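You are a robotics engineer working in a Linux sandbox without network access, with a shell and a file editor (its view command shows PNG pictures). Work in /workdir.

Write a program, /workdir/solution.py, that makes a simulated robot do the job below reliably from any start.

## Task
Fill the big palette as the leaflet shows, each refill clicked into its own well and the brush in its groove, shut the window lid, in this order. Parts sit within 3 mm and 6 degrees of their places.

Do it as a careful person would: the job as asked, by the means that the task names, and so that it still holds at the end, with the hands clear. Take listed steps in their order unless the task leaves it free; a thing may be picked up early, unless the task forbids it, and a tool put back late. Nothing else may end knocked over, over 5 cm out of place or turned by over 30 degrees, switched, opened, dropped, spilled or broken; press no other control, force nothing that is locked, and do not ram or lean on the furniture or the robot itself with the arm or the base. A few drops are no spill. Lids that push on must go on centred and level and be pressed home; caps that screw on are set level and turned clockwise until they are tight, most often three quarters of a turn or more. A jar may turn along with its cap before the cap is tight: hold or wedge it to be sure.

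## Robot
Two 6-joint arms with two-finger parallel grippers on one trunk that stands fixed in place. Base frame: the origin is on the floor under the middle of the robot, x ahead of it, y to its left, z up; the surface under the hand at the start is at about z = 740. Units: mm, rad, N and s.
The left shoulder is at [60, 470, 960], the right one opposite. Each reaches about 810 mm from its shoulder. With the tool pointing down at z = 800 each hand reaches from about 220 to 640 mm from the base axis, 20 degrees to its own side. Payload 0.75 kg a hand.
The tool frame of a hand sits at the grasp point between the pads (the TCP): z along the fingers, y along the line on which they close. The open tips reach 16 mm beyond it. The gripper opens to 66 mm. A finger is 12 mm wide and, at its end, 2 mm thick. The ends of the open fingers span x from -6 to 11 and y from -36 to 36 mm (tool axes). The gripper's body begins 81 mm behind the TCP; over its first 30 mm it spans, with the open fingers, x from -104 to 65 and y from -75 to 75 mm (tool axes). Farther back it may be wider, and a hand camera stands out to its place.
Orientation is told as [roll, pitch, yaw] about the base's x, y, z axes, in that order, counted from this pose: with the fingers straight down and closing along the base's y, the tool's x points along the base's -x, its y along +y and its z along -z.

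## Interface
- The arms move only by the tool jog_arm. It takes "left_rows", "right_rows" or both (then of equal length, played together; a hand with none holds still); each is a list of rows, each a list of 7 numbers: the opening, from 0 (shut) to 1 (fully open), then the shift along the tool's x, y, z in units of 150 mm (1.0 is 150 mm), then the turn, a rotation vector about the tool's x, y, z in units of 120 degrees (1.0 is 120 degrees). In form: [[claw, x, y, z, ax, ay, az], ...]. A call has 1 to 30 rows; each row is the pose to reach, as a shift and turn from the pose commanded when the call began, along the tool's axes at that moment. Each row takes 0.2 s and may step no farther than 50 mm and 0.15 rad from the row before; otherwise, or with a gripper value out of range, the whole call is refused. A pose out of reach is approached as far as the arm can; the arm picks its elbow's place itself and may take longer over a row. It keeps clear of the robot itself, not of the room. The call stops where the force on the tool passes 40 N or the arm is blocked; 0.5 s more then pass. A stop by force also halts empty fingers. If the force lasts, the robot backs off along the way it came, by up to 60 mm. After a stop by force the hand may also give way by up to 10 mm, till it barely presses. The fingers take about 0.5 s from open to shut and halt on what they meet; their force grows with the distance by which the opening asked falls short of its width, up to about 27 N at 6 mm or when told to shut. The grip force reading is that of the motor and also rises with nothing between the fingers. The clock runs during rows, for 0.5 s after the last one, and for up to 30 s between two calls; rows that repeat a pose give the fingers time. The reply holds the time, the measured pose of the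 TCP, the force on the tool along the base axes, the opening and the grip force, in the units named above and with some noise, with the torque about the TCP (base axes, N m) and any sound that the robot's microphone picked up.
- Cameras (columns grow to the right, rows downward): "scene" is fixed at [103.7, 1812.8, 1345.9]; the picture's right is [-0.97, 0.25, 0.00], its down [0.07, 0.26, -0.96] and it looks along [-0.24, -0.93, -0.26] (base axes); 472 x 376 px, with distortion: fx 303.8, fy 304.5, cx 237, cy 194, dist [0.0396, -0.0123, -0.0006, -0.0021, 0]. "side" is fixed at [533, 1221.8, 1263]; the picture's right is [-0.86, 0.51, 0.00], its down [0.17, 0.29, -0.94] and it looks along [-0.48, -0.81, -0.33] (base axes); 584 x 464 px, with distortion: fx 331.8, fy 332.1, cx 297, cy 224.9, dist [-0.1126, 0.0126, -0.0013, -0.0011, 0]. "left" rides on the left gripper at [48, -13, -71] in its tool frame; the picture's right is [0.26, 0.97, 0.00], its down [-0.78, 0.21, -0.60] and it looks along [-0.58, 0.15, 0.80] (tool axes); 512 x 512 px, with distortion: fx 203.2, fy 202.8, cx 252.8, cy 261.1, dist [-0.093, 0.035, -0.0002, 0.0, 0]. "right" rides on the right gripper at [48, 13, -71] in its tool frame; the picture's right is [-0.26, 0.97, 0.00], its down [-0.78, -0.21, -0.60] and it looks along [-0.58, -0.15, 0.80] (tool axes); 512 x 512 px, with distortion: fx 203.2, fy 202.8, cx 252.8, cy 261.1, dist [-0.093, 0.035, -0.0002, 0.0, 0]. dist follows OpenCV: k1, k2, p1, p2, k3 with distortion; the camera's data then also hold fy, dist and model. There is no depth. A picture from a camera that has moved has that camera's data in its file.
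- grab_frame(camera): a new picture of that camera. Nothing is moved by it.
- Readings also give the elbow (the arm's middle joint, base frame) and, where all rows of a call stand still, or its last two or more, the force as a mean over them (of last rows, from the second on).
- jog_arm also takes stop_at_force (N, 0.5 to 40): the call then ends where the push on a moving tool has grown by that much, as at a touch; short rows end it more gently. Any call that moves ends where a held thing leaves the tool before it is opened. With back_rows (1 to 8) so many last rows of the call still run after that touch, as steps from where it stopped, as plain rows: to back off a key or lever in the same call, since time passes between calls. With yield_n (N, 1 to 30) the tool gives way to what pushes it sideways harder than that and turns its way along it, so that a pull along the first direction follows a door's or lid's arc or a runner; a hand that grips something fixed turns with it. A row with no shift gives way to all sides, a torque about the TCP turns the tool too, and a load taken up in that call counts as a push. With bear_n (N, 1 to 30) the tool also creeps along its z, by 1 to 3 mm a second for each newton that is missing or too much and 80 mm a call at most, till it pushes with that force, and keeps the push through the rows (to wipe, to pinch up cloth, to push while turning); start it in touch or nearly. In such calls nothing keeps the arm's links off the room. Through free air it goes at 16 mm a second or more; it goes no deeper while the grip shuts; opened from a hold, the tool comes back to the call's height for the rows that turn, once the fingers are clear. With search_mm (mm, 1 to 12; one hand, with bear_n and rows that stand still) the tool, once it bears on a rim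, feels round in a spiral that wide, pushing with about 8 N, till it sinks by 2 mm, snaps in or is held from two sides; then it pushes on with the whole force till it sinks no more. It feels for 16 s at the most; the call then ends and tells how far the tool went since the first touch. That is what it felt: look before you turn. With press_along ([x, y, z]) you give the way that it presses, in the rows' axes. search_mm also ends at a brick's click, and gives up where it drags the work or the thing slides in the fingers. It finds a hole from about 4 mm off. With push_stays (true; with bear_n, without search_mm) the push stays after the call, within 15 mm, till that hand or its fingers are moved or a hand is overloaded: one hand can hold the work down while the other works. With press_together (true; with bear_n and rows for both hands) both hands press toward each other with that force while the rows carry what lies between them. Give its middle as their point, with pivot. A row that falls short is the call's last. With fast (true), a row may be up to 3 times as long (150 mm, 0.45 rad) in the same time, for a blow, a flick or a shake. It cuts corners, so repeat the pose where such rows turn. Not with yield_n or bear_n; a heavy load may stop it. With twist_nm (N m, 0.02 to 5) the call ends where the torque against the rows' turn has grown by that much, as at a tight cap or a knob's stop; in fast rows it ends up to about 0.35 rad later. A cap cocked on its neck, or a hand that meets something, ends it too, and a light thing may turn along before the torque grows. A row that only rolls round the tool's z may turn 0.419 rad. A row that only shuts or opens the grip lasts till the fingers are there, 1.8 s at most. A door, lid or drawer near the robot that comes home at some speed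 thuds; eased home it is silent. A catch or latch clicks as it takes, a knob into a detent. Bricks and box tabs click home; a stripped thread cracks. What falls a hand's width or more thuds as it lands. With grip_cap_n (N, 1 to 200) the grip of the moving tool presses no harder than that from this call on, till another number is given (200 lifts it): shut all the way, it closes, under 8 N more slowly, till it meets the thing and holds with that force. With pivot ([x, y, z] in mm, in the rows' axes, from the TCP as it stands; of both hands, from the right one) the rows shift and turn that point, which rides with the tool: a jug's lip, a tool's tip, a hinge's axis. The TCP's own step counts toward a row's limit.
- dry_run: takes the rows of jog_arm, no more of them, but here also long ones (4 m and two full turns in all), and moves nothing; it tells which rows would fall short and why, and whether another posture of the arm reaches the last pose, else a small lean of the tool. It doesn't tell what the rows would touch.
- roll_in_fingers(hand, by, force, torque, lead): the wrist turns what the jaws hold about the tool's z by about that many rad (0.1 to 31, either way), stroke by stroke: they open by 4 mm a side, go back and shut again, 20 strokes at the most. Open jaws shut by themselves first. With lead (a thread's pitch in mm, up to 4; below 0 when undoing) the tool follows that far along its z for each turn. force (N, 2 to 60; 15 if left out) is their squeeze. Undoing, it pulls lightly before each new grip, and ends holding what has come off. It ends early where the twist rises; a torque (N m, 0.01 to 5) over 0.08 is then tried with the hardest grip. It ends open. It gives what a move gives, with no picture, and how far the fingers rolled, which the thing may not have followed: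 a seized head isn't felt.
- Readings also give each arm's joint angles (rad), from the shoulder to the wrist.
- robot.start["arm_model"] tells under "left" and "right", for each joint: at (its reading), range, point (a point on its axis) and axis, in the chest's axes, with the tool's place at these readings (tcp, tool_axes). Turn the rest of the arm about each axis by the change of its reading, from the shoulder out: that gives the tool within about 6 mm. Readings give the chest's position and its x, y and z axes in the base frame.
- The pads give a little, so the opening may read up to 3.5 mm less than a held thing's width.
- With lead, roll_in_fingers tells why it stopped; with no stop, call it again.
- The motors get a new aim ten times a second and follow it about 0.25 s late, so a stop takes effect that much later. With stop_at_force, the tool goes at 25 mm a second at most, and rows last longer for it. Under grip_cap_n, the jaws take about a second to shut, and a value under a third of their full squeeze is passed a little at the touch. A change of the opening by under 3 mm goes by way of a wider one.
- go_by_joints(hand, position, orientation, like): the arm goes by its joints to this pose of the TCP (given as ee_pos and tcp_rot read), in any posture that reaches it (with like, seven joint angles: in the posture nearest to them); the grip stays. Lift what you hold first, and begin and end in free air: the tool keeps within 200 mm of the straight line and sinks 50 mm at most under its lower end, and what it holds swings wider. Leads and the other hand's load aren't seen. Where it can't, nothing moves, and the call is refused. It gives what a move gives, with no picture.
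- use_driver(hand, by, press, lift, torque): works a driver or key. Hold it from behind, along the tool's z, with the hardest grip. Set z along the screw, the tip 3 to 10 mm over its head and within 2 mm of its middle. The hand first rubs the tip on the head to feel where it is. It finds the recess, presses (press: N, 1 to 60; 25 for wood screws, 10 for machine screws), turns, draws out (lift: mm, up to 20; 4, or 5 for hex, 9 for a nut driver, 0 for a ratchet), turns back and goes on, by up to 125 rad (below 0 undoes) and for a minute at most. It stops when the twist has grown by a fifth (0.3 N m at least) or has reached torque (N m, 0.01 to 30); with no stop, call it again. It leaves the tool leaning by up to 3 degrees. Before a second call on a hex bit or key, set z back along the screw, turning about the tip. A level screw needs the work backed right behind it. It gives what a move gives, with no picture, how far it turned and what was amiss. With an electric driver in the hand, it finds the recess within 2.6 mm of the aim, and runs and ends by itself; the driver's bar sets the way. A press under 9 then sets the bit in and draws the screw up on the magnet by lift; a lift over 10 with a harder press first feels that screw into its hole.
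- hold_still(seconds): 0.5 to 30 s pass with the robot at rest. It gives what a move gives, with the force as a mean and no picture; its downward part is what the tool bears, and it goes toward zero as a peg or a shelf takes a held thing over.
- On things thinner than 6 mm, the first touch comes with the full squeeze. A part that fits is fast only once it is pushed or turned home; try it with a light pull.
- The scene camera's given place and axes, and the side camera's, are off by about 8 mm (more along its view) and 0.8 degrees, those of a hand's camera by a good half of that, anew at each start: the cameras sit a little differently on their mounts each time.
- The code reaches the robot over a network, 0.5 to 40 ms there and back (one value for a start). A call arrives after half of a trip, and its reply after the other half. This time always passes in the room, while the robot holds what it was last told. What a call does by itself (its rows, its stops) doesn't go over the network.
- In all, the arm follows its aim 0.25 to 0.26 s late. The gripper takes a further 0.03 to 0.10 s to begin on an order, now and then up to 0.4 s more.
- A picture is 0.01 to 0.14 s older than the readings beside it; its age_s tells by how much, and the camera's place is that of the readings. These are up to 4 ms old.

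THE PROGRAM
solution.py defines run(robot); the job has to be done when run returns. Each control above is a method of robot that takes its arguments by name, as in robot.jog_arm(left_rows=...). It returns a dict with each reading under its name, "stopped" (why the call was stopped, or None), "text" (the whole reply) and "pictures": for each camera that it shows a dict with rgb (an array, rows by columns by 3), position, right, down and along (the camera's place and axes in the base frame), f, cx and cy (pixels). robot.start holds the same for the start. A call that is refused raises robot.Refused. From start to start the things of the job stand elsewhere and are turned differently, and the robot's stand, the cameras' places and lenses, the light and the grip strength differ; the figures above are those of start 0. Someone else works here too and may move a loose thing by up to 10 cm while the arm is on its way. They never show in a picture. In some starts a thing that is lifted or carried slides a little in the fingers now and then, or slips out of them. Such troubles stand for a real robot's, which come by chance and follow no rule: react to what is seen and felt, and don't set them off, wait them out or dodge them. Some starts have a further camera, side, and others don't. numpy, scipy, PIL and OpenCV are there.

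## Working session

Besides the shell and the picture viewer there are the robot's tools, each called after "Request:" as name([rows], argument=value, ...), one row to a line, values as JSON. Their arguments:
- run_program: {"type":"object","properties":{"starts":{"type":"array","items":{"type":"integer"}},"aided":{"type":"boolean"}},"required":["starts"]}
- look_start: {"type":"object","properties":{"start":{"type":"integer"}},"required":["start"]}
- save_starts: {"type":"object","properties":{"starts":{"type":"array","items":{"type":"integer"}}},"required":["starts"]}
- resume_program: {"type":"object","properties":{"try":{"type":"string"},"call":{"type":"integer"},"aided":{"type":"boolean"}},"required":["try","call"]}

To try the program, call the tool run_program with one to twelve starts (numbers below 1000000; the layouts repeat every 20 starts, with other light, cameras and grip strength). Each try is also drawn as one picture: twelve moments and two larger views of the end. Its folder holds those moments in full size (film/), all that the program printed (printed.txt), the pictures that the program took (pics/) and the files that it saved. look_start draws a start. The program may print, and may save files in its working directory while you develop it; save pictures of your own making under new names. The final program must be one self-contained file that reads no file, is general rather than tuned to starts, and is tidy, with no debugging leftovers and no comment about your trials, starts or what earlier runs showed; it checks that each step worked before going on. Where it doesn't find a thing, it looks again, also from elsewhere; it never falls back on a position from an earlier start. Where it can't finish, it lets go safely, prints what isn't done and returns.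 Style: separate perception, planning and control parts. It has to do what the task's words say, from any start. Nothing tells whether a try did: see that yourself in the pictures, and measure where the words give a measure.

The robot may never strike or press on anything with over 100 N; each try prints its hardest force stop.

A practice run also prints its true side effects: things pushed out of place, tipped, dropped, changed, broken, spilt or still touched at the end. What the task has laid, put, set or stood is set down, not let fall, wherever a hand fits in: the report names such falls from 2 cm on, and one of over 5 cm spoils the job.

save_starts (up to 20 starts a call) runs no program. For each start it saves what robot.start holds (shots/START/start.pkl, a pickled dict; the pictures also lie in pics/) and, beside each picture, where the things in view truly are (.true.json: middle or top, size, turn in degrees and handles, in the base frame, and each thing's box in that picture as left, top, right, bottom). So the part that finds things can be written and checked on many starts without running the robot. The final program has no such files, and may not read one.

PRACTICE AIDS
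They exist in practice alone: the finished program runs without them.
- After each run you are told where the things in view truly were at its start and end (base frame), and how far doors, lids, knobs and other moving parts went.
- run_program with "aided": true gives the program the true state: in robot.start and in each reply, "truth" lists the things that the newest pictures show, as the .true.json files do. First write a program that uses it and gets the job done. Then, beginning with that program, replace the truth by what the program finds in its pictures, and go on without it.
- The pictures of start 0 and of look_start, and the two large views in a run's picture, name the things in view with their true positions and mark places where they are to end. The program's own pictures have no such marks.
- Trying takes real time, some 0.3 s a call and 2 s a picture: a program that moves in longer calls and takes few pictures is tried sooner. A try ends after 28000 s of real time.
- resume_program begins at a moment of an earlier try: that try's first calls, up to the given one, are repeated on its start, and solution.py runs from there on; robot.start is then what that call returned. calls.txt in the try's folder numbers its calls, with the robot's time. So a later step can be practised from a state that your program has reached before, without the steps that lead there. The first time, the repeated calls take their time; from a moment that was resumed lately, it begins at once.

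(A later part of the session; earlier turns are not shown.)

```bash
cd /workdir; cat src/10_geometry.py src/20_parts.py src/30_edges.py src/40_tracker.py
```

```text
import math
import re
from dataclasses import dataclass, replace
from itertools import product

import cv2
import numpy as np
from scipy.linalg import block_diag
from scipy.ndimage import gaussian_filter1d
from scipy.optimize import linear_sum_assignment
from scipy.spatial import ConvexHull
from scipy.spatial.transform import Rotation

DEG = math.pi / 180
UP = np.array([0.0, 0.0, 1.0])
TOOL_AT_REST = np.diag([-1.0, 1.0, -1.0])


# ======================================================================================
# Geometry. Poses are 4 x 4 matrices, lengths are mm and angles rad.
# ======================================================================================

def turn(vector):
    """The rotation matrix of a rotation vector."""
    return cv2.Rodrigues(np.asarray(vector, float))[0]


def turn_vector(matrix):
    return Rotation.from_matrix(matrix).as_rotvec()


def pose(place=(0, 0, 0), axes=np.eye(3)):
    result = np.eye(4)
    result[:3, :3], result[:3, 3] = axes, place
    return result


def level_pose(x, y, z, yaw=0.0):
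    return pose((x, y, z), turn(UP * yaw))


def hand_pose(place, yaw, tilt=0.0):
    """A hand that points down. It closes along y at yaw 0, and a tilt lowers its camera."""
    return pose(place, turn(UP * yaw) @ TOOL_AT_REST @ turn((0, -tilt, 0)))


def inverse(a):
    return pose(-a[:3, :3].T @ a[:3, 3], a[:3, :3].T)


def carry(a, points):
    return np.asarray(points, float) @ a[:3, :3].T + a[:3, 3]


def nudged(a, step):
    """The pose shifted and turned about its own origin, along the outer frame's axes."""
    return pose(a[:3, 3] + step[:3], turn(step[3:]) @ a[:3, :3])


def raised(a, height):
    return pose(a[:3, 3] + UP * height, a[:3, :3])


def step_between(a, b):
    """The step that nudges pose a to pose b."""
    return np.r_[b[:3, 3] - a[:3, 3], turn_vector(b[:3, :3] @ a[:3, :3].T)]


def lever(offset):
    """Turns the step of a pose into that of a pose which rides on it at this offset."""
    result = np.eye(6)
    result[:3, 3:] = np.cross(np.eye(3), offset).T
    return result


def yaw_of(a):
    return math.atan2(a[1, 0], a[0, 0])


def levelled(a):
    return level_pose(*a[:3, 3], yaw_of(a))


def tilt_of(a):
    return math.acos(np.clip(a[2, 2], -1, 1))


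def wrapped(angle, period=2 * math.pi):
    return (angle + period / 2) % period - period / 2


def orthonormal(columns):
    u, _, vt = np.linalg.svd(np.asarray(columns, float).T)
    return u @ vt


def spread(mm, degrees):
    """The covariance of a step with these standard deviations."""
    return np.diag(np.r_[np.broadcast_to(mm, 3), np.broadcast_to(degrees, 3) * DEG] ** 2)


class Solid:
    """A convex body, used to tell what it hides from a camera."""

    def __init__(self, corners, margin=0.0):
        self.planes = np.unique(ConvexHull(corners).equations.round(6), axis=0)
        self.planes[:, 3] -= margin

    def hides(self, place, eye, points):
        back = inverse(place)
        eye, points = carry(back, eye), carry(back, points)
        start = self.planes[:, :3] @ eye + self.planes[:, 3]
        rate = (points - eye) @ self.planes[:, :3].T
        crossing = -start / np.where(np.abs(rate) < 1e-9, 1e-9, rate)
        enter = np.where(rate < 0, crossing, 0).max(axis=1, initial=0)
        leave = np.where(rate >= 0, crossing, 1).min(axis=1, initial=1)
        return enter < leave


def outline(half_x, half_y, is_round, spacing, corner=2.0):
    """Points round a circle or rectangle in the plane z = 0, and their outward normals."""
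    if is_round:
        angles = np.linspace(0, 2 * math.pi, int(2 * math.pi * half_x / spacing), endpoint=False)
        normals = np.c_[np.cos(angles), np.sin(angles), 0 * angles]
        return normals * half_x, normals
    points, normals = [], []
    for normal, away, half in (((1, 0, 0), half_x, half_y), ((-1, 0, 0), half_x, half_y),
                               ((0, 1, 0), half_y, half_x), ((0, -1, 0), half_y, half_x)):
        along = np.linspace(corner - half, half - corner, max(3, int(2 * half / spacing)))
        points.append(np.multiply(normal, away) + np.outer(along, np.cross(UP, normal)))
        normals.append(np.tile(normal, (len(along), 1)))
    return np.vstack(points), np.vstack(normals).astype(float)


# ======================================================================================
# The shapes of the product and of the gripper.
#
# The bench's frame is the base frame, raised to the top of the palette. The palette's frame
# lies in the middle of its top face, with x toward the hinge. A part's frame lies in the
# middle of its top, with x along it (to the bristles). A hand's frame has the tool's axes and
# its origin between the fingertips.
# ======================================================================================

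@dataclass(frozen=True)
class Shape:
    name: str
    half_x: float
    half_y: float
    height: float
    is_round: bool = False

    def outline(self, spacing, grow=0.0):
        return outline(self.half_x + grow, self.half_y + grow, self.is_round, spacing)

    def distance(self, points):
        """How far points lie outside the outline, seen from above."""
        if self.is_round:
            return np.linalg.norm(points[:, :2], axis=1) - self.half_x
        beyond = np.abs(points[:, :2]) - (self.half_x, self.half_y)
        return np.linalg.norm(np.maximum(beyond, 0), axis=1) + np.minimum(beyond.max(axis=1), 0)

    def solid(self, margin):
        rim = outline(self.half_x, self.half_y, self.is_round, 7.0, corner=0.0)[0]
        return Solid(np.vstack([rim, rim - UP * self.height]), margin)


OBLONG = Shape("highlighter", 24.6, 14.1, 8.0)
ROUND = Shape("eyeshadow", 13.0, 13.0, 8.0, is_round=True)
BRUSH = Shape("brush", 70.0, 6.0, 12.0)
PART_SOLIDS = {shape: shape.solid(1.2) for shape in (OBLONG, ROUND, BRUSH)}
REFILL_RIM = 0.8
FERRULE_FROM, HANDLE_TAPER, BUTT_RADIUS = 24.0, 4.0, 4.0

PALETTE = Shape("palette", 67.4, 111.2, 8.0)
PALETTE_CORNERS = np.array([(1, 1, 0), (-1, 1, 0), (-1, -1, 0), (1, -1, 0)]) * (67.4, 111.2, 0)
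WELL_DEPTH, WELL_CHAMFER, WELL_PLAY = 2.5, 1.0, 0.3
WELLS = ([(OBLONG, np.array([-36.0, (2.5 - i) * 34.7, 0.0])) for i in range(6)]
         + [(ROUND, np.array([46.3, (3 - i) * 30.5, 0.0])) for i in range(7)])
GROOVE = Shape("groove", 6.2, 71.1, 4.0)
GROOVE_MIDDLE = np.array([10.8, 0.0, 0.0])
HINGE = np.array([70.0, 0.0, 2.0])
LID = Shape("lid", 68.5, 111.2, 12.0)
BENCH_HEIGHT = 756.0
SUPPORTS = np.array([-1.0, -8.0, -16.0])

TIPS_IN_TOOL = pose((3.8, 0.0, 16.7))
TIPS_TO_WRIST = 217.0
FULL_OPENING = 66.0
FINGER_EDGES = (((3.4, 0.1, 0.15), (-4.9, -0.04, -0.15), 0.15, 8),
                ((-4.9, -0.04, -0.15), (-25.85, 5.8, -57.75), 0.04, 30),
                ((10.4, 13.96, -27.75), (5.1, 2.8, -1.75), 0.06, 20))
FINGER_PARTS = ([(x, y, 0) for x in (-5, 5) for y in (0, 2)]
                + [(x, y, -70) for x in (-30, 21) for y in (7, 32)],
                [(x, y, z) for x in (-26, 28) for y in (6, 31) for z in (-54, -100)])
FINGER_SOLIDS = {side: [Solid(np.multiply(part, (1, side, 1)), 1.5) for part in FINGER_PARTS]
                 for side in (-1, 1)}


def lid_axes(angle):
    """The directions from the hinge to the lid's free edge and out of its window; shut is 0."""
    return np.array([(-math.cos(angle), 0, math.sin(angle)), (math.sin(angle), 0, math.cos(angle))])


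# ======================================================================================
# Perception: fitting the edges of a known shape to a picture.
# ======================================================================================

class Picture:
    """A camera picture in Lab colours, with its lens. Points are in the camera's frame."""

    def __init__(self, data, gain):
        self.rgb = (np.asarray(data["rgb"]) / 255 * gain).astype(np.float32)
        excess, black = np.maximum(self.rgb.max(axis=2, keepdims=True), 1), np.float32([16, 0, 0])
        self.lab = (cv2.cvtColor(self.rgb / excess, cv2.COLOR_RGB2Lab) + black) * excess ** 0.75 - black
        self.size = np.array(self.lab.shape[1::-1])
        self.focus = np.array([data["f"], data.get("fy", data["f"])])
        self.middle = np.array([data["cx"], data["cy"]])
        self.distortion = np.asarray(data.get("dist", np.zeros(5)), float)
        self.camera_as_read = pose(data["position"],
                                   orthonormal([data["right"], data["down"], data["along"]]))

    def project(self, points):
        flat = np.clip(points[..., :2] / np.maximum(points[..., 2:], 1e-3), -3, 3)
        x, y = flat[..., 0], flat[..., 1]
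        k1, k2, p1, p2, k3 = self.distortion
        r2 = x * x + y * y
        gain = 1 + r2 * (k1 + r2 * (k2 + r2 * k3))
        bent = np.stack([x * gain + 2 * p1 * x * y + p2 * (r2 + 2 * x * x),
                         y * gain + 2 * p2 * x * y + p1 * (r2 + 2 * y * y)], axis=-1)
        return bent * self.focus + self.middle

    def rays(self, pixels):
        """The points at depth 1 that these pixels show."""
        bent = (np.reshape(pixels, (-1, 1, 2)) - self.middle) / self.focus
        flat = cv2.undistortPoints(bent, np.eye(3), self.distortion)[:, 0]
        return np.c_[flat, np.ones(len(flat))]

    def shows(self, points, border=5):
        pixels = self.project(points)
        inside = ((pixels > border) & (pixels < self.size - 1 - border)).all(axis=-1)
        return inside & (points[..., 2] > 10)

    def sample(self, pixels, as_rgb=False):
        """The colours at a table of pixels."""
        pixels = np.asarray(pixels, np.float32)
        return cv2.remap(self.rgb if as_rgb else self.lab, pixels[..., 0], pixels[..., 1],
                         cv2.INTER_CUBIC, borderMode=cv2.BORDER_REPLICATE)


@dataclass
class Edges:
    """Points on edges. `tint` weighs the Lab gradient so that a clear edge gives about 1.

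    An edge with a `band` is a dark stripe, which reaches that far to both sides."""
    points: np.ndarray
    tangents: np.ndarray
    outward: np.ndarray
    tint: np.ndarray
    band: np.ndarray

    @staticmethod
    def level(points, outward, tint, band=0.0):
        return Edges(points, np.cross(UP, outward), outward,
                     np.broadcast_to(tint, points.shape), np.broadcast_to(band, points.shape))

    @staticmethod
    def joined(groups):
        return Edges(*map(np.vstack, zip(*(vars(group).values() for group in groups))))

    def __len__(self):
        return len(self.points)

    def __getitem__(self, chosen):
        return Edges(*(values[chosen] for values in vars(self).values()))

    def carried(self, a):
        axes = a[:3, :3].T
        return Edges(carry(a, self.points), self.tangents @ axes, self.outward @ axes,
                     self.tint, self.band @ axes)


@dataclass
class Fit:
    place: np.ndarray
    covariance: np.ndarray
    found: int = 0
    sought: int = 0

    @property
    def share(self):
        return self.found / max(self.sought, 1)

    def carried(self, a):
        axes = block_diag(a[:3, :3], a[:3, :3])
        return replace(self, place=a @ self.place, covariance=axes @ self.covariance @ axes.T)


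class EdgeFitter:
    """Finds the pose that lays a model's edges on those of a picture.

    Either the edges move (`camera` is then the camera's fixed pose), or the camera does
    (`camera` is then its pose on the moving hand)."""

    PITCH = 0.5
    NOISE = 1.0

    def __init__(self, picture, camera, camera_moves):
        self.picture, self.camera, self.camera_moves = picture, camera, camera_moves
        self.random = np.random.default_rng(0)

    def to_camera(self, place):
        return inverse(place @ self.camera) if self.camera_moves else inverse(self.camera) @ place

    def lay(self, edges, place):
        """Pixels of the edges, their normals there, and how a step shifts them along these."""
        project, seen = self.picture.project, edges.carried(self.to_camera(place))
        pixels = project(seen.points)
        along = project(seen.points + 0.1 * seen.tangents) - pixels
        normals = np.c_[along[:, 1], -along[:, 0]]
        normals /= np.linalg.norm(normals, axis=1, keepdims=True) + 1e-12
        outward = ((project(seen.points + 0.1 * seen.outward) - pixels) * normals).sum(axis=1)
        normals *= np.where(outward < 0, -1, 1)[:, None]
        widths = 2 * np.abs(((project(seen.points + seen.band) - pixels) * normals).sum(axis=1))
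        slopes = np.empty((len(edges), 6))
        for axis, size in enumerate((1e-2,) * 3 + (1e-4,) * 3):
            moved = carry(self.to_camera(nudged(place, np.eye(6)[axis] * size)), edges.points)
            slopes[:, axis] = ((project(moved) - pixels) * normals).sum(axis=1) / size
        return pixels, normals, widths, slopes

    def responses(self, edges, pixels, normals, widths, reach):
        """How much the picture looks like each edge, at offsets along its normal."""
        pad = 16
        steps = int(reach / self.PITCH) + pad
        offsets = np.arange(-steps, steps + 1) * self.PITCH
        line = pixels[:, None] + offsets[:, None] * normals[:, None]
        side = normals[:, None, ::-1] * (1, -1)
        profile = sum(self.picture.sample(line + k * side) for k in (-1.2, 0.0, 1.2)) / 3
        slope = gaussian_filter1d((profile * edges.tint[:, None]).sum(axis=2), 0.8 / self.PITCH,
                                  axis=1, order=1) / self.PITCH
        half = np.round(np.clip(widths, 2.0, 10.0) / 2 / self.PITCH).astype(int)[:, None]
        columns = np.arange(pad, len(offsets) - pad)[None]
        stripe = (np.take_along_axis(slope, columns + half, 1)
                  - np.take_along_axis(slope, columns - half, 1))
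        is_stripe = np.abs(edges.band).any(axis=1, keepdims=True)
        return offsets[pad:-pad], np.where(is_stripe, stripe, slope[:, pad:-pad])

    def search(self, edges, place, covariance):
        """The pose, among those the covariance allows, with the strongest edges."""
        pixels, normals, widths, slopes = self.lay(edges, place)
        root = np.linalg.cholesky(covariance)
        slopes = slopes @ root
        doubt = np.percentile(np.linalg.norm(slopes, axis=1), 80)
        if doubt < 0.8:
            return place
        reach = min(3.5 * doubt + 2, 36)
        offsets, response = self.responses(edges, pixels, normals, widths, reach)
        strength, rows = np.clip(response, 0, 3) ** 0.7, np.arange(len(edges))
        mean, scatter = np.zeros(6), 1.5 * np.eye(6)
        for _ in range(9):
            blur = np.median(np.linalg.norm(slopes @ scatter, axis=1)) * 0.25
            soft = gaussian_filter1d(strength, max(blur, 0.5) / self.PITCH, axis=1)
            tries = mean + self.random.standard_normal((500, 6)) @ scatter.T
            columns = np.rint((tries @ slopes.T - offsets[0]) / self.PITCH).astype(int)
            score = soft[rows, np.clip(columns, 0, len(offsets) - 1)].sum(axis=1)
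            best = tries[np.argsort(0.25 * (tries ** 2).sum(axis=1) - score)[:40]]
            mean = best.mean(axis=0)
            scatter = np.linalg.cholesky(1.3 * np.cov(best.T) + 1e-8 * np.eye(6))
        return nudged(place, root @ mean)

    def match(self, edges, place, reach):
        """For each edge: the offset of its likeliest match, its weight, and the slopes."""
        pixels, normals, widths, slopes = self.lay(edges, place)
        offsets, response = self.responses(edges, pixels, normals, widths, reach + 1)
        middle = response[:, 1:-1]
        is_peak = (middle >= response[:, :-2]) & (middle > response[:, 2:])
        likely = np.where(is_peak, middle, 0) * np.exp(-0.5 * (offsets[1:-1] / reach) ** 2)
        column, rows = likely.argmax(axis=1) + 1, np.arange(len(edges))
        before, peak, after = (response[rows, column + k] for k in (-1, 0, 1))
        shift = 0.5 * (after - before) / np.maximum(2 * peak - before - after, 1e-6)
        weights = np.clip(peak, 0, 1) ** 2 * (likely.max(axis=1) > 0.3)
        return offsets[column] + np.clip(shift, -1, 1) * self.PITCH, weights, slopes

    def fit(self, edges_at, guess, covariance):
        """Fit the edges that `edges_at(pose)` gives, beginning at a guess."""
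        place, prior, edges = guess, np.linalg.inv(covariance), edges_at(guess)
        if len(edges) < 8:
            return Fit(guess, covariance)
        place = self.search(edges, guess, covariance)
        for reach in (3.5, 2.5, 1.5, 1.5):
            edges = edges_at(place) if reach > 2 else edges
            if len(edges) < 8:
                return Fit(guess, covariance)
            offsets, weights, slopes = self.match(edges, place, reach)
            drift, step = step_between(guess, place), np.zeros(6)
            for softness in (reach, reach / 2, reach / 3, reach / 3):
                misses = offsets - slopes @ step
                trust = weights / (1 + (misses / softness) ** 2) ** 1.5 / self.NOISE ** 2
                information = prior + slopes.T @ (slopes * trust[:, None])
                step = np.linalg.solve(information, slopes.T @ (trust * offsets) - prior @ drift)
            place = nudged(place, step)
        found = int(((np.abs(offsets - slopes @ step) < 0.8) & (weights > 0.25)).sum())
        return Fit(place, np.linalg.inv(information), found, len(edges))


DARK_INSIDE = np.array([0.25, 0.0, 0.0])
BOARD_GREY, BOARD_LIGHTNESS = 0.55, 58.0


def finger_edges(opening):
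    groups = []
    for side in (-1, 1):
        for start, end, skip, count in FINGER_EDGES:
            start, end = (np.add(p, (0, opening / 2, 0)) * (1, side, 1) for p in (start, end))
            points = start + np.outer(np.linspace(skip, 1 - skip, count), end - start)
            tangents = np.tile((end - start) / np.linalg.norm(end - start), (count, 1))
            inner = np.array([-1.0, side * (opening / 2 + 12), -35.0])
            outward = (points - inner) / 40
            groups.append(Edges(points, tangents, outward, np.tile(DARK_INSIDE, (count, 1)),
                                0 * points))
    return Edges.joined(groups)


def hollow_edges(shape, middle, eye):
    """The dark stripe that the chamfer and the wall of a well make, seen from a point."""
    rim, outward = shape.outline(3.5, WELL_PLAY + WELL_CHAMFER)
    rim = rim + middle
    slant = ((rim - eye) * outward).sum(axis=1) / max(eye[2], 1.0)
    depth = np.where(slant > 0, WELL_DEPTH + 0.5, WELL_CHAMFER)
    rim = rim - outward * np.interp(slant, (-0.25, 0.25), (0.6, 0.05))[:, None]
    foot = rim - outward * WELL_CHAMFER - np.outer(depth, UP)
    stripes = Edges.level((rim + foot) / 2, outward, (0.5, 0, 0), (rim - foot) / 2)
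    return stripes[(slant > -0.35) & (slant < 1.8)]


def palette_outline_edges(eye):
    """The palette's dark outline, but for the side with the hinge."""
    points, outward = PALETTE.outline(4.0)
    near = ((eye - points) * outward).sum(axis=1) > 0
    points = points - np.outer(near * PALETTE.height, UP)
    on_straight = np.abs(np.abs(points[:, :2]) - PALETTE_CORNERS[0, :2]).max(axis=1) > 6
    return Edges.level(points, outward, DARK_INSIDE)[on_straight & (outward[:, 0] < 0.5)]


def refill_edges(shape, colour, spacing=2.5):
    """The border between a refill's powder, of this Lab colour, and its white rim."""
    chroma = np.hypot(*colour[1:])
    if chroma > 8:
        tint, inset = np.r_[0, -colour[1:]] / chroma / (0.12 * chroma), REFILL_RIM
    elif colour[0] < BOARD_LIGHTNESS:
        tint, inset = DARK_INSIDE, REFILL_RIM
    else:
        tint, inset = -DARK_INSIDE, 0.0
    return Edges.level(*shape.outline(spacing, -inset), tint)


def brush_edges(eye):
    """The flanks and the butt of the pink handle, and the seam where the gold ferrule begins."""
    along, radius, pink_inside = np.array([1.0, 0, 0]), BRUSH.half_y, (-0.1, -0.5, 0)
    facing = (eye + UP * radius) * (0, 1, 1)
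    grazing = math.acos(min(radius / np.linalg.norm(facing), 1.0))
    facing /= np.linalg.norm(facing)

    def ring(x, size, angles):
        radial = np.outer(np.cos(angles), facing) + np.outer(np.sin(angles), np.cross(along, facing))
        return np.outer(x, along) + radial * size - UP * radius, radial

    def group(points, tangents, outward, tint):
        return Edges(*np.broadcast_arrays(points, tangents, outward, np.array(tint, float), 0.0))

    flank = np.arange(HANDLE_TAPER + 3 - BRUSH.half_x, FERRULE_FROM - 2, 3.0)
    points, radial = ring(np.tile(flank, 2), radius, np.repeat((-grazing, grazing), len(flank)))
    groups = [group(points, along, radial, pink_inside)]
    arc = np.linspace(-0.8, 0.8, 9)
    points, radial = ring(np.full(9, FERRULE_FROM), radius, arc)
    groups.append(group(points, np.cross(along, radial), along, (0, 0, 0.25)))
    points, radial = ring(np.full(9, -BRUSH.half_x), BUTT_RADIUS,
                          arc + math.pi * (eye[0] < -BRUSH.half_x))
    return Edges.joined(groups + [group(points, np.cross(along, radial), -along, pink_inside)])


# ======================================================================================
# Perception: where a hand truly is, relative to the bench and the palette.
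# ======================================================================================

class ArmModel:
    """The kinematics of one arm, in the base frame."""

    JOINTS = [0, 1, 3, 4, 5, 6]

    def __init__(self, start, side):
        data = start["arm_model"][side]
        chest = pose(start["chest position"], orthonormal(start["chest axes"]))
        self.rest = np.array(data["at"])[self.JOINTS]
        self.limits = np.array(data["range"])[self.JOINTS]
        self.points = carry(chest, data["point"])[self.JOINTS]
        self.axes = (np.array(data["axis"]) @ chest[:3, :3].T)[self.JOINTS]
        self.axes /= np.linalg.norm(self.axes, axis=1, keepdims=True)
        self.handedness = np.sign(self.axes[0, 2])
        self.shoulder = self.points[1] - UP * BENCH_HEIGHT
        self.rest_tool = chest @ pose(data["tcp"], orthonormal(data["tool_axes"]))

    def forward(self, joints, point=np.eye(4)):
        """The pose of a frame on the tool, and the step it makes per rad of each joint."""
        moved, points, axes = np.eye(4), [], []
        for angle, on_axis, axis in zip(joints - self.rest, self.points, self.axes):
            points.append(carry(moved, on_axis))
            axes.append(moved[:3, :3] @ axis)
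            about = turn(axis * angle)
            moved = moved @ pose(on_axis - about @ on_axis, about)
        place = moved @ self.rest_tool @ point
        return place, np.c_[np.cross(axes, place[:3, 3] - np.array(points)), axes].T


def solve_joints(forward, goal, joints):
    """The joint angles, next to the given ones, at which `forward` gives the goal, or None."""
    for _ in range(30):
        place, slopes = forward(joints)
        miss = step_between(place, goal)
        if np.abs(miss * (1, 1, 1, 200, 200, 200)).max() < 0.01:
            return joints
        step = np.linalg.lstsq(slopes, miss, rcond=None)[0]
        joints = joints + step * min(1.0, 0.4 / np.abs(step).max())
    return None


class HandTracker:
    """A Kalman filter for what lies between an arm's joint readings and its hand's pose.

    Its state: the palette's slip on the bench, the bench's place, offsets of the joints, their
    sag under the hand's weight, the hand's seat on the wrist, and a rest that fades with distance."""

    PALETTE, BENCH, OFFSETS, SAG, SEAT, LOCAL = (slice(6 * i, 6 * i + 6) for i in range(6))
    LOCAL_SPREAD, LOCAL_RANGE = spread(0.35, 0.15), 60.0
    HAND_WEIGHT = pose((0, 0, -130))

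    def __init__(self, model):
        self.model, self.state, self.last_seen_at = model, np.zeros(36), np.zeros(3)
        self.covariance = block_diag(
            spread(0, 0), spread((40, 40, 6), (0.3, 0.3, 4)),
            np.diag(np.array([1, 0.5, 0.5, 3, 2, 3]) * DEG) ** 2,
            np.diag([1e-7, 1e-5, 2e-5, 1e-4, 1e-4, 1e-7]) ** 2, spread((0.7, 0.7, 1.5), 0.4),
            self.LOCAL_SPREAD)

    @property
    def shoulder(self):
        return carry(nudged(np.eye(4), self.state[self.BENCH]), self.model.shoulder)

    def doubt_palette(self, mm, degrees):
        """Allow for a slip of the palette of at least this size."""
        diagonal = np.arange(6)
        self.covariance[diagonal, diagonal] = np.maximum(
            self.covariance[diagonal, diagonal], spread((mm, mm, 0), (0, 0, degrees)).diagonal())

    def forward(self, joints, with_state_slopes=False):
        """The hand's pose on the bench, and its step per rad of each joint."""
        torques = -self.model.forward(joints, self.HAND_WEIGHT)[1][2]
        bent = joints + self.state[self.OFFSETS] + self.state[self.SAG] * torques
        hand, slopes = self.model.forward(bent, nudged(TIPS_IN_TOOL, self.state[self.SEAT]))
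        hand = nudged(np.eye(4), self.state[self.BENCH]) @ raised(hand, -BENCH_HEIGHT)
        memory = math.exp(-np.linalg.norm(hand[:3, 3] - self.last_seen_at) / self.LOCAL_RANGE)
        hand = nudged(hand, memory * self.state[self.LOCAL])
        if not with_state_slopes:
            return hand, slopes
        by_seat = block_diag(hand[:3, :3], hand[:3, :3])
        return hand, np.c_[lever(hand[:3, 3]), slopes, slopes * torques, by_seat, np.eye(6)], memory

    def posture(self, goal):
        """The joint angles, with the elbow up, that bring the hand to a goal, or None."""
        wrist = carry(goal, (0, 0, -TIPS_TO_WRIST)) - self.shoulder
        waist = math.atan2(wrist[1], wrist[0])
        roll = wrapped(waist - math.atan2(-goal[0, 1], goal[1, 1]))
        waist, roll = self.model.handedness * np.array([waist, roll])
        joints = solve_joints(self.forward, goal, np.array([waist, 0.5, 1.4, 0.0, 1.2, roll]))
        if joints is not None:
            joints[5] = wrapped(joints[5])
            if (np.clip(joints, *(self.model.limits + (0.05, -0.05)).T) == joints).all():
                return joints
        return None

    def seen_from(self, palette, joints):
        """The hand's pose as it seems if the palette is taken to lie there, and its slopes."""
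        hand, slopes, _ = self.forward(joints, True)
        hand = palette @ inverse(nudged(palette, self.state[self.PALETTE])) @ hand
        return hand, np.c_[-lever(hand[:3, 3] - palette[:3, 3]), slopes]

    def expect(self, joints, palette):
        """What a fit of the hand's pose to the palette's edges should give."""
        hand, _, memory = self.forward(joints, True)
        self.state[self.LOCAL] *= memory
        self.covariance[self.LOCAL] *= memory
        self.covariance[:, self.LOCAL] *= memory
        self.covariance[self.LOCAL, self.LOCAL] += (1.05 - memory ** 2) * self.LOCAL_SPREAD
        self.last_seen_at = hand[:3, 3]
        hand, slopes = self.seen_from(palette, joints)
        return Fit(hand, slopes @ self.covariance @ slopes.T)

    def learn(self, joints, palette, prior, fit):
        """Take in a fit that began from `prior`, and return the palette's new pose."""
        seen = np.linalg.inv(fit.covariance) - np.linalg.inv(prior.covariance)
        noise = np.linalg.inv(seen + np.linalg.inv(spread(300, 100)))
        measured = noise @ np.linalg.solve(fit.covariance, step_between(prior.place, fit.place))
        noise += spread(0.15, 0.06)
        before = self.state
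        for _ in range(3):
            hand, slopes = self.seen_from(palette, joints)
            miss = measured - step_between(prior.place, hand) + slopes @ (self.state - before)
            gain = np.linalg.solve(slopes @ self.covariance @ slopes.T + noise,
                                   slopes @ self.covariance).T
            self.state = before + gain @ miss
            self.last_seen_at = self.forward(joints)[0][:3, 3]
        self.covariance = self.covariance - gain @ slopes @ self.covariance
        self.covariance = (self.covariance + self.covariance.T) / 2
        palette = nudged(palette, self.state[self.PALETTE])
        self.state[self.PALETTE] = 0
        return palette
```

```bash
cd /workdir; cat src/50_find.py src/55_leaflet.py; cat dev/z0.py dev/z1.py
```

```text
# ======================================================================================
# Perception: the palette, the loose parts and the leaflet.
# ======================================================================================

SAME_COLOUR = 0.15


@dataclass(eq=False)
class Part:
    """A refill or the brush. It belongs at `seat`, in the palette's frame, and lay at `stand`."""
    shape: Shape
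    place: np.ndarray
    colour: np.ndarray = None
    seat: np.ndarray = None
    stand: np.ndarray = None
    is_seated: bool = False


@dataclass
class View:
    """A picture from a hand's camera, with the hand's pose. Points are in the bench's frame."""
    picture: Picture
    mount: np.ndarray
    opening: float
    hand: np.ndarray

    @property
    def camera(self):
        return self.hand @ self.mount

    @property
    def eye(self):
        return self.camera[:3, 3]

    def shows(self, points, parts=()):
        """Which points lie in the picture, and behind neither the fingers nor these parts."""
        solids = [(solid, self.hand @ pose((0, side * self.opening / 2, 0)))
                  for side in (-1, 1) for solid in FINGER_SOLIDS[side]]
        shown, eye = self.picture.shows(carry(inverse(self.camera), points)), self.eye
        for solid, place in solids + [(PART_SOLIDS[part.shape], part.place) for part in parts]:
            shown &= ~solid.hides(place, eye, points)
        return shown

    def colours(self, points, as_rgb=False):
        pixels = self.picture.project(carry(inverse(self.camera), points))
        return self.picture.sample(pixels[None], as_rgb)[0]

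    def median_colour(self, points, as_rgb=False):
        shown = points[self.shows(points)]
        return np.median(self.colours(shown, as_rgb), axis=0) if len(shown) else np.full(3, np.nan)

    def on_level(self, rays, height):
        """Where rays of the camera meet a level plane."""
        rays = rays @ self.camera[:3, :3].T
        return self.eye + rays * (height - self.eye[2]) / np.minimum(rays[:, 2:], -0.05)


def fit_mount(picture, mount_as_told, opening):
    """The camera's pose on the hand, from the outline of the open fingers."""
    edges, fit = finger_edges(opening), Fit(mount_as_told, None)
    for degrees in (0.45, 0.3):
        fit = EdgeFitter(picture, np.eye(4), True).fit(lambda _: edges, fit.place,
                                                       spread((4, 4, 6), degrees))
    return fit


def fit_hand(view, palette, prior, seated=(), held=()):
    """The hand's pose, from the edges of the palette and of the refills seated in it."""
    refills = [part for part in seated if part.shape is not BRUSH]
    hollows = [(shape, middle) for shape, middle in WELLS + [(GROOVE, GROOVE_MIDDLE)]
               if all(np.linalg.norm(part.seat[:2, 3] - middle[:2]) > 5 for part in seated)]

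    def edges_at(hand):
        moved = replace(view, hand=hand)
        eye = carry(inverse(palette), moved.eye)
        edges = Edges.joined([palette_outline_edges(eye)]
                             + [hollow_edges(*hollow, eye) for hollow in hollows]).carried(palette)
        groups = [edges[moved.shows(edges.points, [*seated, *held])]]
        for part in refills:
            edges = refill_edges(part.shape, part.colour, 3.5).carried(palette @ part.seat)
            groups.append(edges[moved.shows(edges.points, held)])
        edges = Edges.joined(groups)
        pixels_per_mm = view.picture.focus[0] * eye[2] / ((edges.points - moved.eye) ** 2).sum(axis=1)
        return edges[pixels_per_mm > 0.3]

    return EdgeFitter(view.picture, view.mount, True).fit(edges_at, prior.place, prior.covariance)


def fit_part(view, part, covariance):
    """A part's pose, beginning at where it is thought to be."""
    def edges_at(place):
        edges = (brush_edges(carry(inverse(place), view.eye)) if part.shape is BRUSH
                 else refill_edges(part.shape, part.colour))
        return edges[view.shows(carry(place, edges.points))]

    return EdgeFitter(view.picture, view.camera, False).fit(edges_at, part.place, covariance)


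def board_colour(view, palette):
    """The RGB colour of the grey board on both sides of the palette."""
    points, outward = PALETTE.outline(4.0, 16.0)
    beside = points[np.abs(outward[:, 1]) > 0.5] - UP * PALETTE.height
    return view.median_colour(carry(palette, beside), as_rgb=True)


def powder_points(shape):
    rim = shape.outline(6.0)[0]
    return np.vstack([rim * 0.25, rim * 0.55])


def shade(colours):
    """Lab colours in a form in which more or less light shifts only the first value."""
    colours = np.asarray(colours, float)
    brightness = colours[..., :1] + 16
    return np.concatenate([0.5 * np.log(brightness), colours[..., 1:] / brightness], axis=-1)


def colour_gap(a, b):
    """How unlike two colours are. A shadow counts for little."""
    return np.linalg.norm((shade(a) - shade(b)) * (0.5, 1, 1))


def has_its_colours(view, part, largest_gap=1.3 * SAME_COLOUR):
    """Tells if the part's colours show where it is thought to be."""
    if part.shape is not BRUSH:
        seen = view.median_colour(carry(part.place, powder_points(part.shape)))
        return colour_gap(seen, part.colour) < largest_gap
    _, red, yellow = brush_colour(view, part.place, np.arange(-60, 15, 3))
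    return red > max(3, yellow)


def brush_colour(view, place, along):
    return view.median_colour(carry(place, np.outer(along, (1, 0, 0)) - 2 * UP))


def dark_quadrilaterals(picture, least_area):
    """The corners of dark four-sided patches, as rays in anticlockwise order, from each corner."""
    value = cv2.GaussianBlur(picture.rgb.max(axis=2), (0, 0), 0.6)
    scale = picture.focus[0]
    for level in np.percentile(value, 90) * np.arange(0.25, 0.8, 0.1):
        mask = (value < level).astype(np.uint8)
        for contour in cv2.findContours(mask, cv2.RETR_LIST, cv2.CHAIN_APPROX_NONE)[0]:
            is_cut = contour.min() == 0 or (contour.max(axis=0) >= picture.size - 1).any()
            if is_cut or len(contour) < 2 * math.sqrt(least_area):
                continue
            hull = cv2.convexHull((picture.rays(contour)[:, :2] * scale).astype(np.float32))
            if len(hull) < 4 or cv2.contourArea(hull) < least_area:
                continue
            corners = cv2.approxPolyN(hull, 4).reshape(-1, 2)
            if cv2.contourArea(hull) > 0.9 * cv2.contourArea(corners):
                order = -1 if cv2.contourArea(corners, oriented=True) > 0 else 1
                rays = np.c_[corners[::order] / scale, np.ones(4)]
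                yield from (np.roll(rays, first, axis=0) for first in range(4))


def palette_guesses(view, count=3, pitch=3.0, half=130):
    """The level poses at which a dark outline of the palette's size shows best, from above."""
    steps = np.arange(-half, half + 1) * pitch
    grid = np.stack([*np.meshgrid(steps, steps), np.zeros((len(steps),) * 2)], axis=-1)
    grid += view.eye * (1, 1, 0)
    light = view.picture.sample(view.picture.project(carry(inverse(view.camera), grid)))[..., 0]
    shown = view.shows(grid.reshape(-1, 3)).reshape(light.shape).astype(np.uint8)
    slopes = np.array(np.gradient(cv2.GaussianBlur(light, (0, 0), 0.7))[::-1])
    slopes *= cv2.erode(shown, None, iterations=2) / np.sqrt((slopes ** 2).sum(axis=0) + 9)
    slopes = [cv2.GaussianBlur(slope, (0, 0), 1.2) for slope in slopes]
    points, outward = PALETTE.outline(pitch)
    yaws, scores, reach = np.arange(-90, 90, 4) * DEG, [], int(135 / pitch)
    for yaw in yaws:
        kernel, axes = np.zeros((2 * reach + 1, 2 * reach + 1, 3), np.float32), turn(UP * yaw).T
        columns, rows, _ = np.rint(points @ axes / pitch).astype(int).T + reach
        kernel[rows, columns] = outward @ axes
        scores.append(sum(cv2.filter2D(slopes[k], -1, kernel[..., k].copy(),
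                                       borderType=cv2.BORDER_CONSTANT) for k in (0, 1)))
    best, best_yaw = np.max(scores, axis=0), yaws[np.argmax(scores, axis=0)]
    for _ in range(count):
        peak = np.unravel_index(best.argmax(), best.shape)
        best[np.linalg.norm(grid - grid[peak], axis=-1) < 20] = -np.inf
        yield from (level_pose(*grid[peak], best_yaw[peak] + flip) for flip in (0, math.pi))


def find_palette(view, seated=()):
    """The palette's rough pose, and a fit of the hand's pose to it with its prior; or None."""
    results = []
    for palette in palette_guesses(view):
        placed = [replace(part, place=palette @ part.seat) for part in seated]
        arm, hand = lever(view.hand[:3, 3] - palette[:3, 3]), view.hand
        for mm, degrees in (((4, 4, 10), (3, 3, 2)), ((2, 2, 5), (2, 2, 0.7))):
            prior = Fit(hand, arm @ spread(mm, degrees) @ arm.T)
            fit = fit_hand(view, palette, prior, placed)
            hand = fit.place
        if fit.share > 0.55 and fit.found > 200:
            results.append((palette, prior, fit))
    return max(results, key=lambda result: result[2].share, default=None)


def patches(view, mask, least_area, grow):
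    """The level rectangles round the patches of a mask: pose, length and width."""
    count, labels, stats, _ = cv2.connectedComponentsWithStats(mask.astype(np.uint8), connectivity=4)
    for label in range(1, count):
        if least_area <= stats[label, cv2.CC_STAT_AREA] <= 20000:
            patch = cv2.dilate((labels == label).astype(np.uint8), None, iterations=grow)
            contour = cv2.findContours(patch, cv2.RETR_EXTERNAL, cv2.CHAIN_APPROX_NONE)[0][0]
            points = view.on_level(view.picture.rays(contour), 3.0)
            middle, sides, degrees = cv2.minAreaRect(points[:, :2].astype(np.float32))
            yaw = (degrees + 90 * (sides[1] > sides[0])) * DEG
            if np.linalg.norm(middle - view.eye[:2]) < 1.4 * view.eye[2]:
                yield level_pose(*middle, 3.0, yaw), max(sides), min(sides)


def rough_spread(view, place, shape):
    """How far off a pose may be that was found on a level plane of guessed height."""
    ray = place[:3, 3] - view.eye
    along = np.r_[ray / ray[2] * 6.0, 0, 0, 0]
    return spread(1.5, (2, 2, 0.01 if shape is ROUND else 4)) + np.outer(along, along)


def slide_spread(hand, shape):
    """How far a part may have slid between the fingers."""
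    axes = block_diag(hand[:3, :3], hand[:3, :3])
    return axes @ spread((2.0, 0.7, 1.2), (1.0, 3.0, 1.0)) @ axes.T


def on_support(view, part):
    """The part's pose, shifted along the line of sight to rest on a stand, the board or the table."""
    ray = part.place[:3, 3] - view.eye
    rise = SUPPORTS + part.shape.height - part.place[2, 3]
    doubt = 0.025 * np.linalg.norm(ray) + 4e-5 * ray @ ray * 2
    rise = next((step for step in rise if abs(step) < doubt), 0.0)
    return pose(ray / ray[2] * rise) @ part.place


def known_as(found, parts):
    """The one of these parts that a found part is, by its colour or else by its place; or None."""
    alike = [part for part in parts if part.shape is found.shape]
    if found.shape is BRUSH:
        return next(iter(alike), None)
    best = min(alike, key=lambda part: colour_gap(part.colour, found.colour), default=None)
    if best and colour_gap(best.colour, found.colour) < SAME_COLOUR:
        return best
    return next((part for part in alike if np.linalg.norm((part.place - found.place)[:2, 3]) < 12), None)


def lies_in_seat(view, part, palette):
    """Tells if a view still shows a seated part. What the fingers hide is taken to lie there."""
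    fit = fit_part(view, part, spread((1, 1, 0.5), (1, 1, 0.01 if part.shape is ROUND else 1)))
    seen = replace(part, place=fit.place)
    return fit.sought < 20 or (fit.share > 0.3 and has_its_colours(view, seen, 2 * SAME_COLOUR)
                               and is_in_seat(seen, palette, slack=1.0))


def is_in_seat(part, palette, slack=0.0):
    """Tells if both ends of a part lie over their places."""
    miss = inverse(palette @ part.seat) @ part.place
    swing = 0 if part.shape is ROUND else abs(wrapped(yaw_of(miss), math.pi)) * part.shape.half_x
    return max(abs(miss[0, 3]), abs(miss[1, 3]) + swing) < 1.8 + slack


def has_white_rim(view, part):
    """Tells a dark refill from an empty well."""
    rings = [view.colours(carry(part.place, part.shape.outline(2.5, grow)[0]))[:, 0]
             for grow in (-1.0, -0.4, 0.2)]
    rings = [ring[:min(map(len, rings))] for ring in rings]
    return np.median(np.max(rings, axis=0)) > part.colour[0] + 14


def find_refills(view):
    """The refills that show whole in a view."""
    smooth = cv2.GaussianBlur(view.picture.lab, (0, 0), 1.0)
    slope = np.sqrt(sum((change ** 2).sum(axis=2) for change in np.gradient(smooth, axis=(0, 1))))
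    found = []
    for level, shape in product((1.2, 2.2, 3.5), (OBLONG, ROUND)):
        for place, length, width in patches(view, slope < level, 25, 2):
            is_known = any(np.linalg.norm((part.place - place)[:2, 3]) < 12 for part in found)
            if is_known or max(abs(length - 2 * shape.half_x), abs(width - 2 * shape.half_y)) > 9:
                continue
            part = Part(shape, place, view.median_colour(carry(place, powder_points(shape))))
            if np.isnan(part.colour).any():
                continue
            fit = fit_part(view, part, rough_spread(view, place, shape))
            part.place = fit.place
            around = view.median_colour(carry(part.place, shape.outline(4.0, 4.0)[0]))
            is_dark = np.hypot(*part.colour[1:]) < 12 and part.colour[0] < max(BOARD_LIGHTNESS, around[0] + 12)
            is_whole = fit.found > 0.7 * len(shape.outline(2.5, -REFILL_RIM)[0])
            if is_whole and (not is_dark or has_white_rim(view, part)):
                found.append(part)
    return found


def find_brush(view):
    """The brush as a list, which is empty unless its handle shows whole in the view."""
    light, red, yellow = cv2.split(cv2.GaussianBlur(view.picture.lab, (0, 0), 1.0))
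    handle, fits = BRUSH.half_x + FERRULE_FROM, []
    for level in (3.5, 5.0, 7.0):
        is_pink = (light > 0.9 * BOARD_LIGHTNESS) & (red > level) & (yellow < red)
        for place, length, width in patches(view, is_pink, 100, 0):
            if abs(length - handle) < 15 and abs(width - 2 * BRUSH.half_y) < 8:
                for yaw in (0, math.pi):
                    guess = place @ level_pose(0, 0, 0, yaw) @ pose((BRUSH.half_x - handle / 2, 0, 6))
                    fit = fit_part(view, Part(BRUSH, guess), rough_spread(view, place, BRUSH))
                    has_ferrule = brush_colour(view, fit.place, FERRULE_FROM + np.arange(5, 18))[2] > 12
                    if fit.found > 50 and has_ferrule and has_its_colours(view, Part(BRUSH, fit.place)):
                        fits.append(fit)
    return [Part(BRUSH, max(fits, key=lambda fit: fit.found).place)] if fits else []


def shows_lid_at(view, palette, angle):
    """Tells if the sides of the lid's frame show, gold or glaring, with the lid at this angle."""
    along, outward = lid_axes(angle)
    frame = HINGE + np.outer(np.arange(20, 2 * LID.half_x - 10, 3.0), along) + 7.0 * outward
    shares = []
    for way in (1, -1):
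        lines = [carry(palette, frame + (0, way * (LID.half_y + out), 0)) for out in range(-4, 4)]
        shown = view.shows(lines[0]) & view.shows(lines[-1])
        if shown.sum() > 5:
            colours = np.array([view.colours(line[shown]) for line in lines])
            shares.append(((shade(colours)[..., 2] > 0.2) | (colours[..., 0] > 100)).any(axis=0).mean())
    return sum(shares) > 0.55 * len(shares)


@dataclass
class Drawing:
    """The leaflet's picture of the filled palette: the wells' shades and the brush's yaw."""
    shades: np.ndarray
    unevenness: np.ndarray
    brush_yaw: float


def find_drawings(picture):
    """Whatever in a picture may be a drawing of the filled palette."""
    for corners in dark_quadrilaterals(picture, 1200):
        homography = cv2.getPerspectiveTransform(PALETTE_CORNERS[:, :2].astype(np.float32),
                                                 corners[:, :2].astype(np.float32))

        def shades_at(points):
            return shade(picture.sample(picture.project((points + UP) @ homography.T)[None])[0])

        samples = [shades_at(middle + powder_points(shape)) for shape, middle in WELLS]
        shades = np.array([np.median(sample, axis=0) for sample in samples])
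        unevenness = np.array([np.linalg.norm(sample - usual, axis=1).mean()
                               for sample, usual in zip(samples, shades)])
        left, right = (shades_at(GROOVE_MIDDLE + np.outer(np.arange(52, 64), (0, way, 0)))[:, 0].mean()
                       for way in (1, -1))
        if unevenness.max() < 0.2 and abs(left - right) > 0.1:
            yield Drawing(shades, unevenness, math.copysign(math.pi / 2, right - left))


def read_leaflet(drawings, refills):
    """The refills in the order of their wells and the brush's yaw; None if no drawing fits."""
    misfit = np.array([[part.shape is not shape for part in refills] for shape, _ in WELLS])
    real, best = shade([part.colour for part in refills]), (0.35, None)
    for drawing in drawings:
        drawn = drawing.shades - drawing.shades.mean(axis=0)
        drawn = drawn * real.std(axis=0) / (drawn.std(axis=0) + 1e-3) + real.mean(axis=0)
        gaps = np.linalg.norm(drawn[:, None] - real, axis=2) + 10 * misfit
        wells, chosen = linear_sum_assignment(gaps ** 2)
        worst = (gaps[wells, chosen] + drawing.unevenness).max()
        if worst < best[0]:
            best = worst, ([refills[index] for index in chosen], drawing.brush_yaw)
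    return best[1]


import pickle,time,sys,traceback
np.set_printoptions(precision=1, suppress=True, linewidth=200)
U=np.array([1,1,1,DEG,DEG,DEG])
LOG=[];DBG=open('dbg.txt','w',buffering=1)
class G: tm={};robot=None;work=None;n=0;nv=0;part=None;last={};events=[]
def dbg(*a): print('%d %.0f'%(G.n,G.robot.last['t']),*a,file=DBG)
def truth(): return G.robot.truth
class Spy:
    def __init__(s,r): s.r=r;s.start=r.start;s.Refused=r.Refused;s.last=r.start;s.truth={};s.note(r.start,'start');G.robot=s
    def note(s,d,n):
        for t in d.get('truth',[]):
            k=t['name'].split()[0];k={'big refill palette':'pal','pink eye brush':'brush','window lid':'lid'}.get(t['name'],k if 'refill' in t['name'] else t['name']);o=s.truth.get(k);s.truth[k]=t
            if o and k!='lid' and 'centre' in t and np.linalg.norm(np.subtract(o['centre'],t['centre']))>5 and k!=getattr(G.part,'name',None):
                dbg('MOVED',k,o['centre'],t['centre'],t.get('yaw'));G.events.append('moved '+k)
    def __getattr__(s,n):
        def f(**k):
            t0=time.time();d=getattr(s.r,n)(**k);G.n+=1;G.tm[n]=G.tm.get(n,0)+time.time()-t0
            if n=='grab_frame': s.pic=d['pictures'][k['camera']]
            else: s.last=d;LOG.append(('call',n,k,{a:b for a,b in d.items() if a not in('pictures','text')}))
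            s.note(d,n)
            if d['stopped']: dbg('STOP',d['stopped'][:150])
            if d.get('heard'): dbg('   heard',d['heard'],sys._getframe(4).f_code.co_name)
            return d
        return f
def tw(k):
    T=truth()
    if k not in T or 'pal' not in T: return ''
    P=level_pose(*T['pal']['centre'],(T['pal']['yaw']+90)*DEG)@pose((-2,0,2))
    return 'T',carry(inverse(P),np.add(T[k]['centre'],(0,0,T[k]['size'][2]/2))),T[k]['yaw'],T[k]['tilt']
def W(p): return carry(inverse(G.work.palette),p[:3,3])
def wrap(cls,name,after):
    old=getattr(cls,name)
    def new(s,*a,**k):
        r=old(s,*a,**k);after(s,r,*a,**k);return r
    setattr(cls,name,new)
_fh,_fp=fit_hand,fit_part
def fit_hand(view,palette,prior,*a):
    f=_fh(view,palette,prior,*a);G.last['hand']=(f.found,f.sought,step_between(prior.place,f.place)/U);return f
def fit_part(view,part,cov):
    f=_fp(view,part,cov);G.last['part']=(f.found,f.sought,step_between(part.place,f.place)/U,'at',W(f.place))
    if sys._getframe(1).f_code.co_name=='measure': dbg('  part',*G.last['part'],*tw(getattr(part,'name','')));LOG.append(('fit',G.nv-1,part.shape.name,part.place,part.colour,cov,f.place))
    return f
def keep(tag,A,v,pal):
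    LOG.append(('view',tag,A.side,G.robot.pic,A.gain.copy(),v.mount,v.opening,v.hand,pal,dict(truth()),getattr(G.part,'name',None),[(p.shape.name,p.place,p.colour,p.seat,p.is_seated) for p in G.work.parts]));G.nv+=1
def _look(s,v,arm,held=(),**k):
    tag=sys._getframe(2).f_code.co_name;dbg(' look#%d'%G.nv,tag,arm.side[0],W(arm.hand),*G.last['hand'],'' if 'pal' not in truth() else truth()['pal']['centre']);keep(tag,arm,v,s.palette)
wrap(Workplace,'look',_look)
def _track(s,r,arm,view,held):
    if not r and G.last['hand'][1]>80: dbg(' untracked#%d'%G.nv,*G.last['hand']);keep('lost',arm,view,s.palette)
wrap(Workplace,'track',_track)
wrap(Workplace,'__init__',lambda s,r,*a:setattr(G,'work',s))
def _sight(s,r,arm):
    dbg('sight#%d'%G.nv,arm.side,r,s.palette is not None and (s.palette[:3,3],round(yaw_of(s.palette)/DEG,1)),arm.gain.round(2).tolist());keep('pal',arm,View(None,arm.mount,arm.opening,arm.hand),s.palette)
wrap(Workplace,'sight_palette',_sight)
NAMES='pearl gold copper rose lilac bronze ivory peach cherry plum navy moss charcoal brush'.split()
def _survey(s,r):
    for p,n in zip(s.parts,NAMES): p.name=n;dbg('  found',n,W(p.place),*tw(n))
wrap(Workplace,'survey',_survey)
_nt=next_transfer
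def next_transfer(tr,part,*a):
    T,stand=_nt(tr,part,*a);G.part=part
    if T: a=part.place@T.grip;dbg('PLAN',part.name,T.side,'tilt %.0f yaw %.0f cost %.1f'%(math.asin(-a[2,0])/DEG,math.atan2(-a[0,1],a[1,1])/DEG,T.cost),'' if stand is None else ('RELAY',W(stand)))
    return T,stand
wrap(Lag,'learn',lambda s,r,*a:LOG.append(('lag',id(s),sys._getframe(3).f_code.co_name,*a)))
def lidst(s,r,*a,**k):
    T=truth();dbg('  lid',sys._getframe(2).f_code.co_name,W(s.arm.hand),'w',s.arm.opening,'now',T.get('lid',{}).get('now'),'pal',*[T.get('pal',{}).get(k) for k in('centre','yaw','tilt')])
wrap(LidCloser,'move',lidst)
wrap(Arm,'settle',lambda s,r,goal,*a,**k:dbg('  settle',r,step_between(goal,s.hand)/U))
wrap(Arm,'push',lambda s,r,goal,f:dbg('  push',f,step_between(goal,s.hand)[:3],'F',G.robot.last[s.side+'_wrist_force'],*tw(getattr(G.part,'name',''))) if f>1 else 0)
wrap(Arm,'grip',lambda s,r,o,**k:dbg('  grip',o,s.opening))
wrap(Handling,'bring',lambda s,r,*a:dbg('  held',s.held[:3,3],s.arm.opening))
_sl=shows_lid_at
def shows_lid_at(v,p,a):
    r=_sl(v,p,a);dbg('  lid_at',round(a,1),r);return r
_lis=lies_in_seat
def lies_in_seat(v,p,pal):
    r=_lis(v,p,pal);dbg('  lies',p.name,r,*G.last['part'][:3]);return r
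_print=print
def print(*a,**k):
    _print(*a,**k)
    if 'file' not in k: dbg('PRINT',*a)
def harness(body):
    def run(robot):
        t=time.time()
        try: body(Spy(robot))
        except Exception: dbg(traceback.format_exc());_print(traceback.format_exc()[-400:])
        finally:
            pickle.dump(LOG,open('log.pkl','wb'));_print('calls',G.n,'sim',G.robot.last['t'],'real %.0f cpu %.0f'%(time.time()-t,time.process_time()),{k:round(v) for k,v in G.tm.items()},G.events)
    return run
run=harness(run)
```

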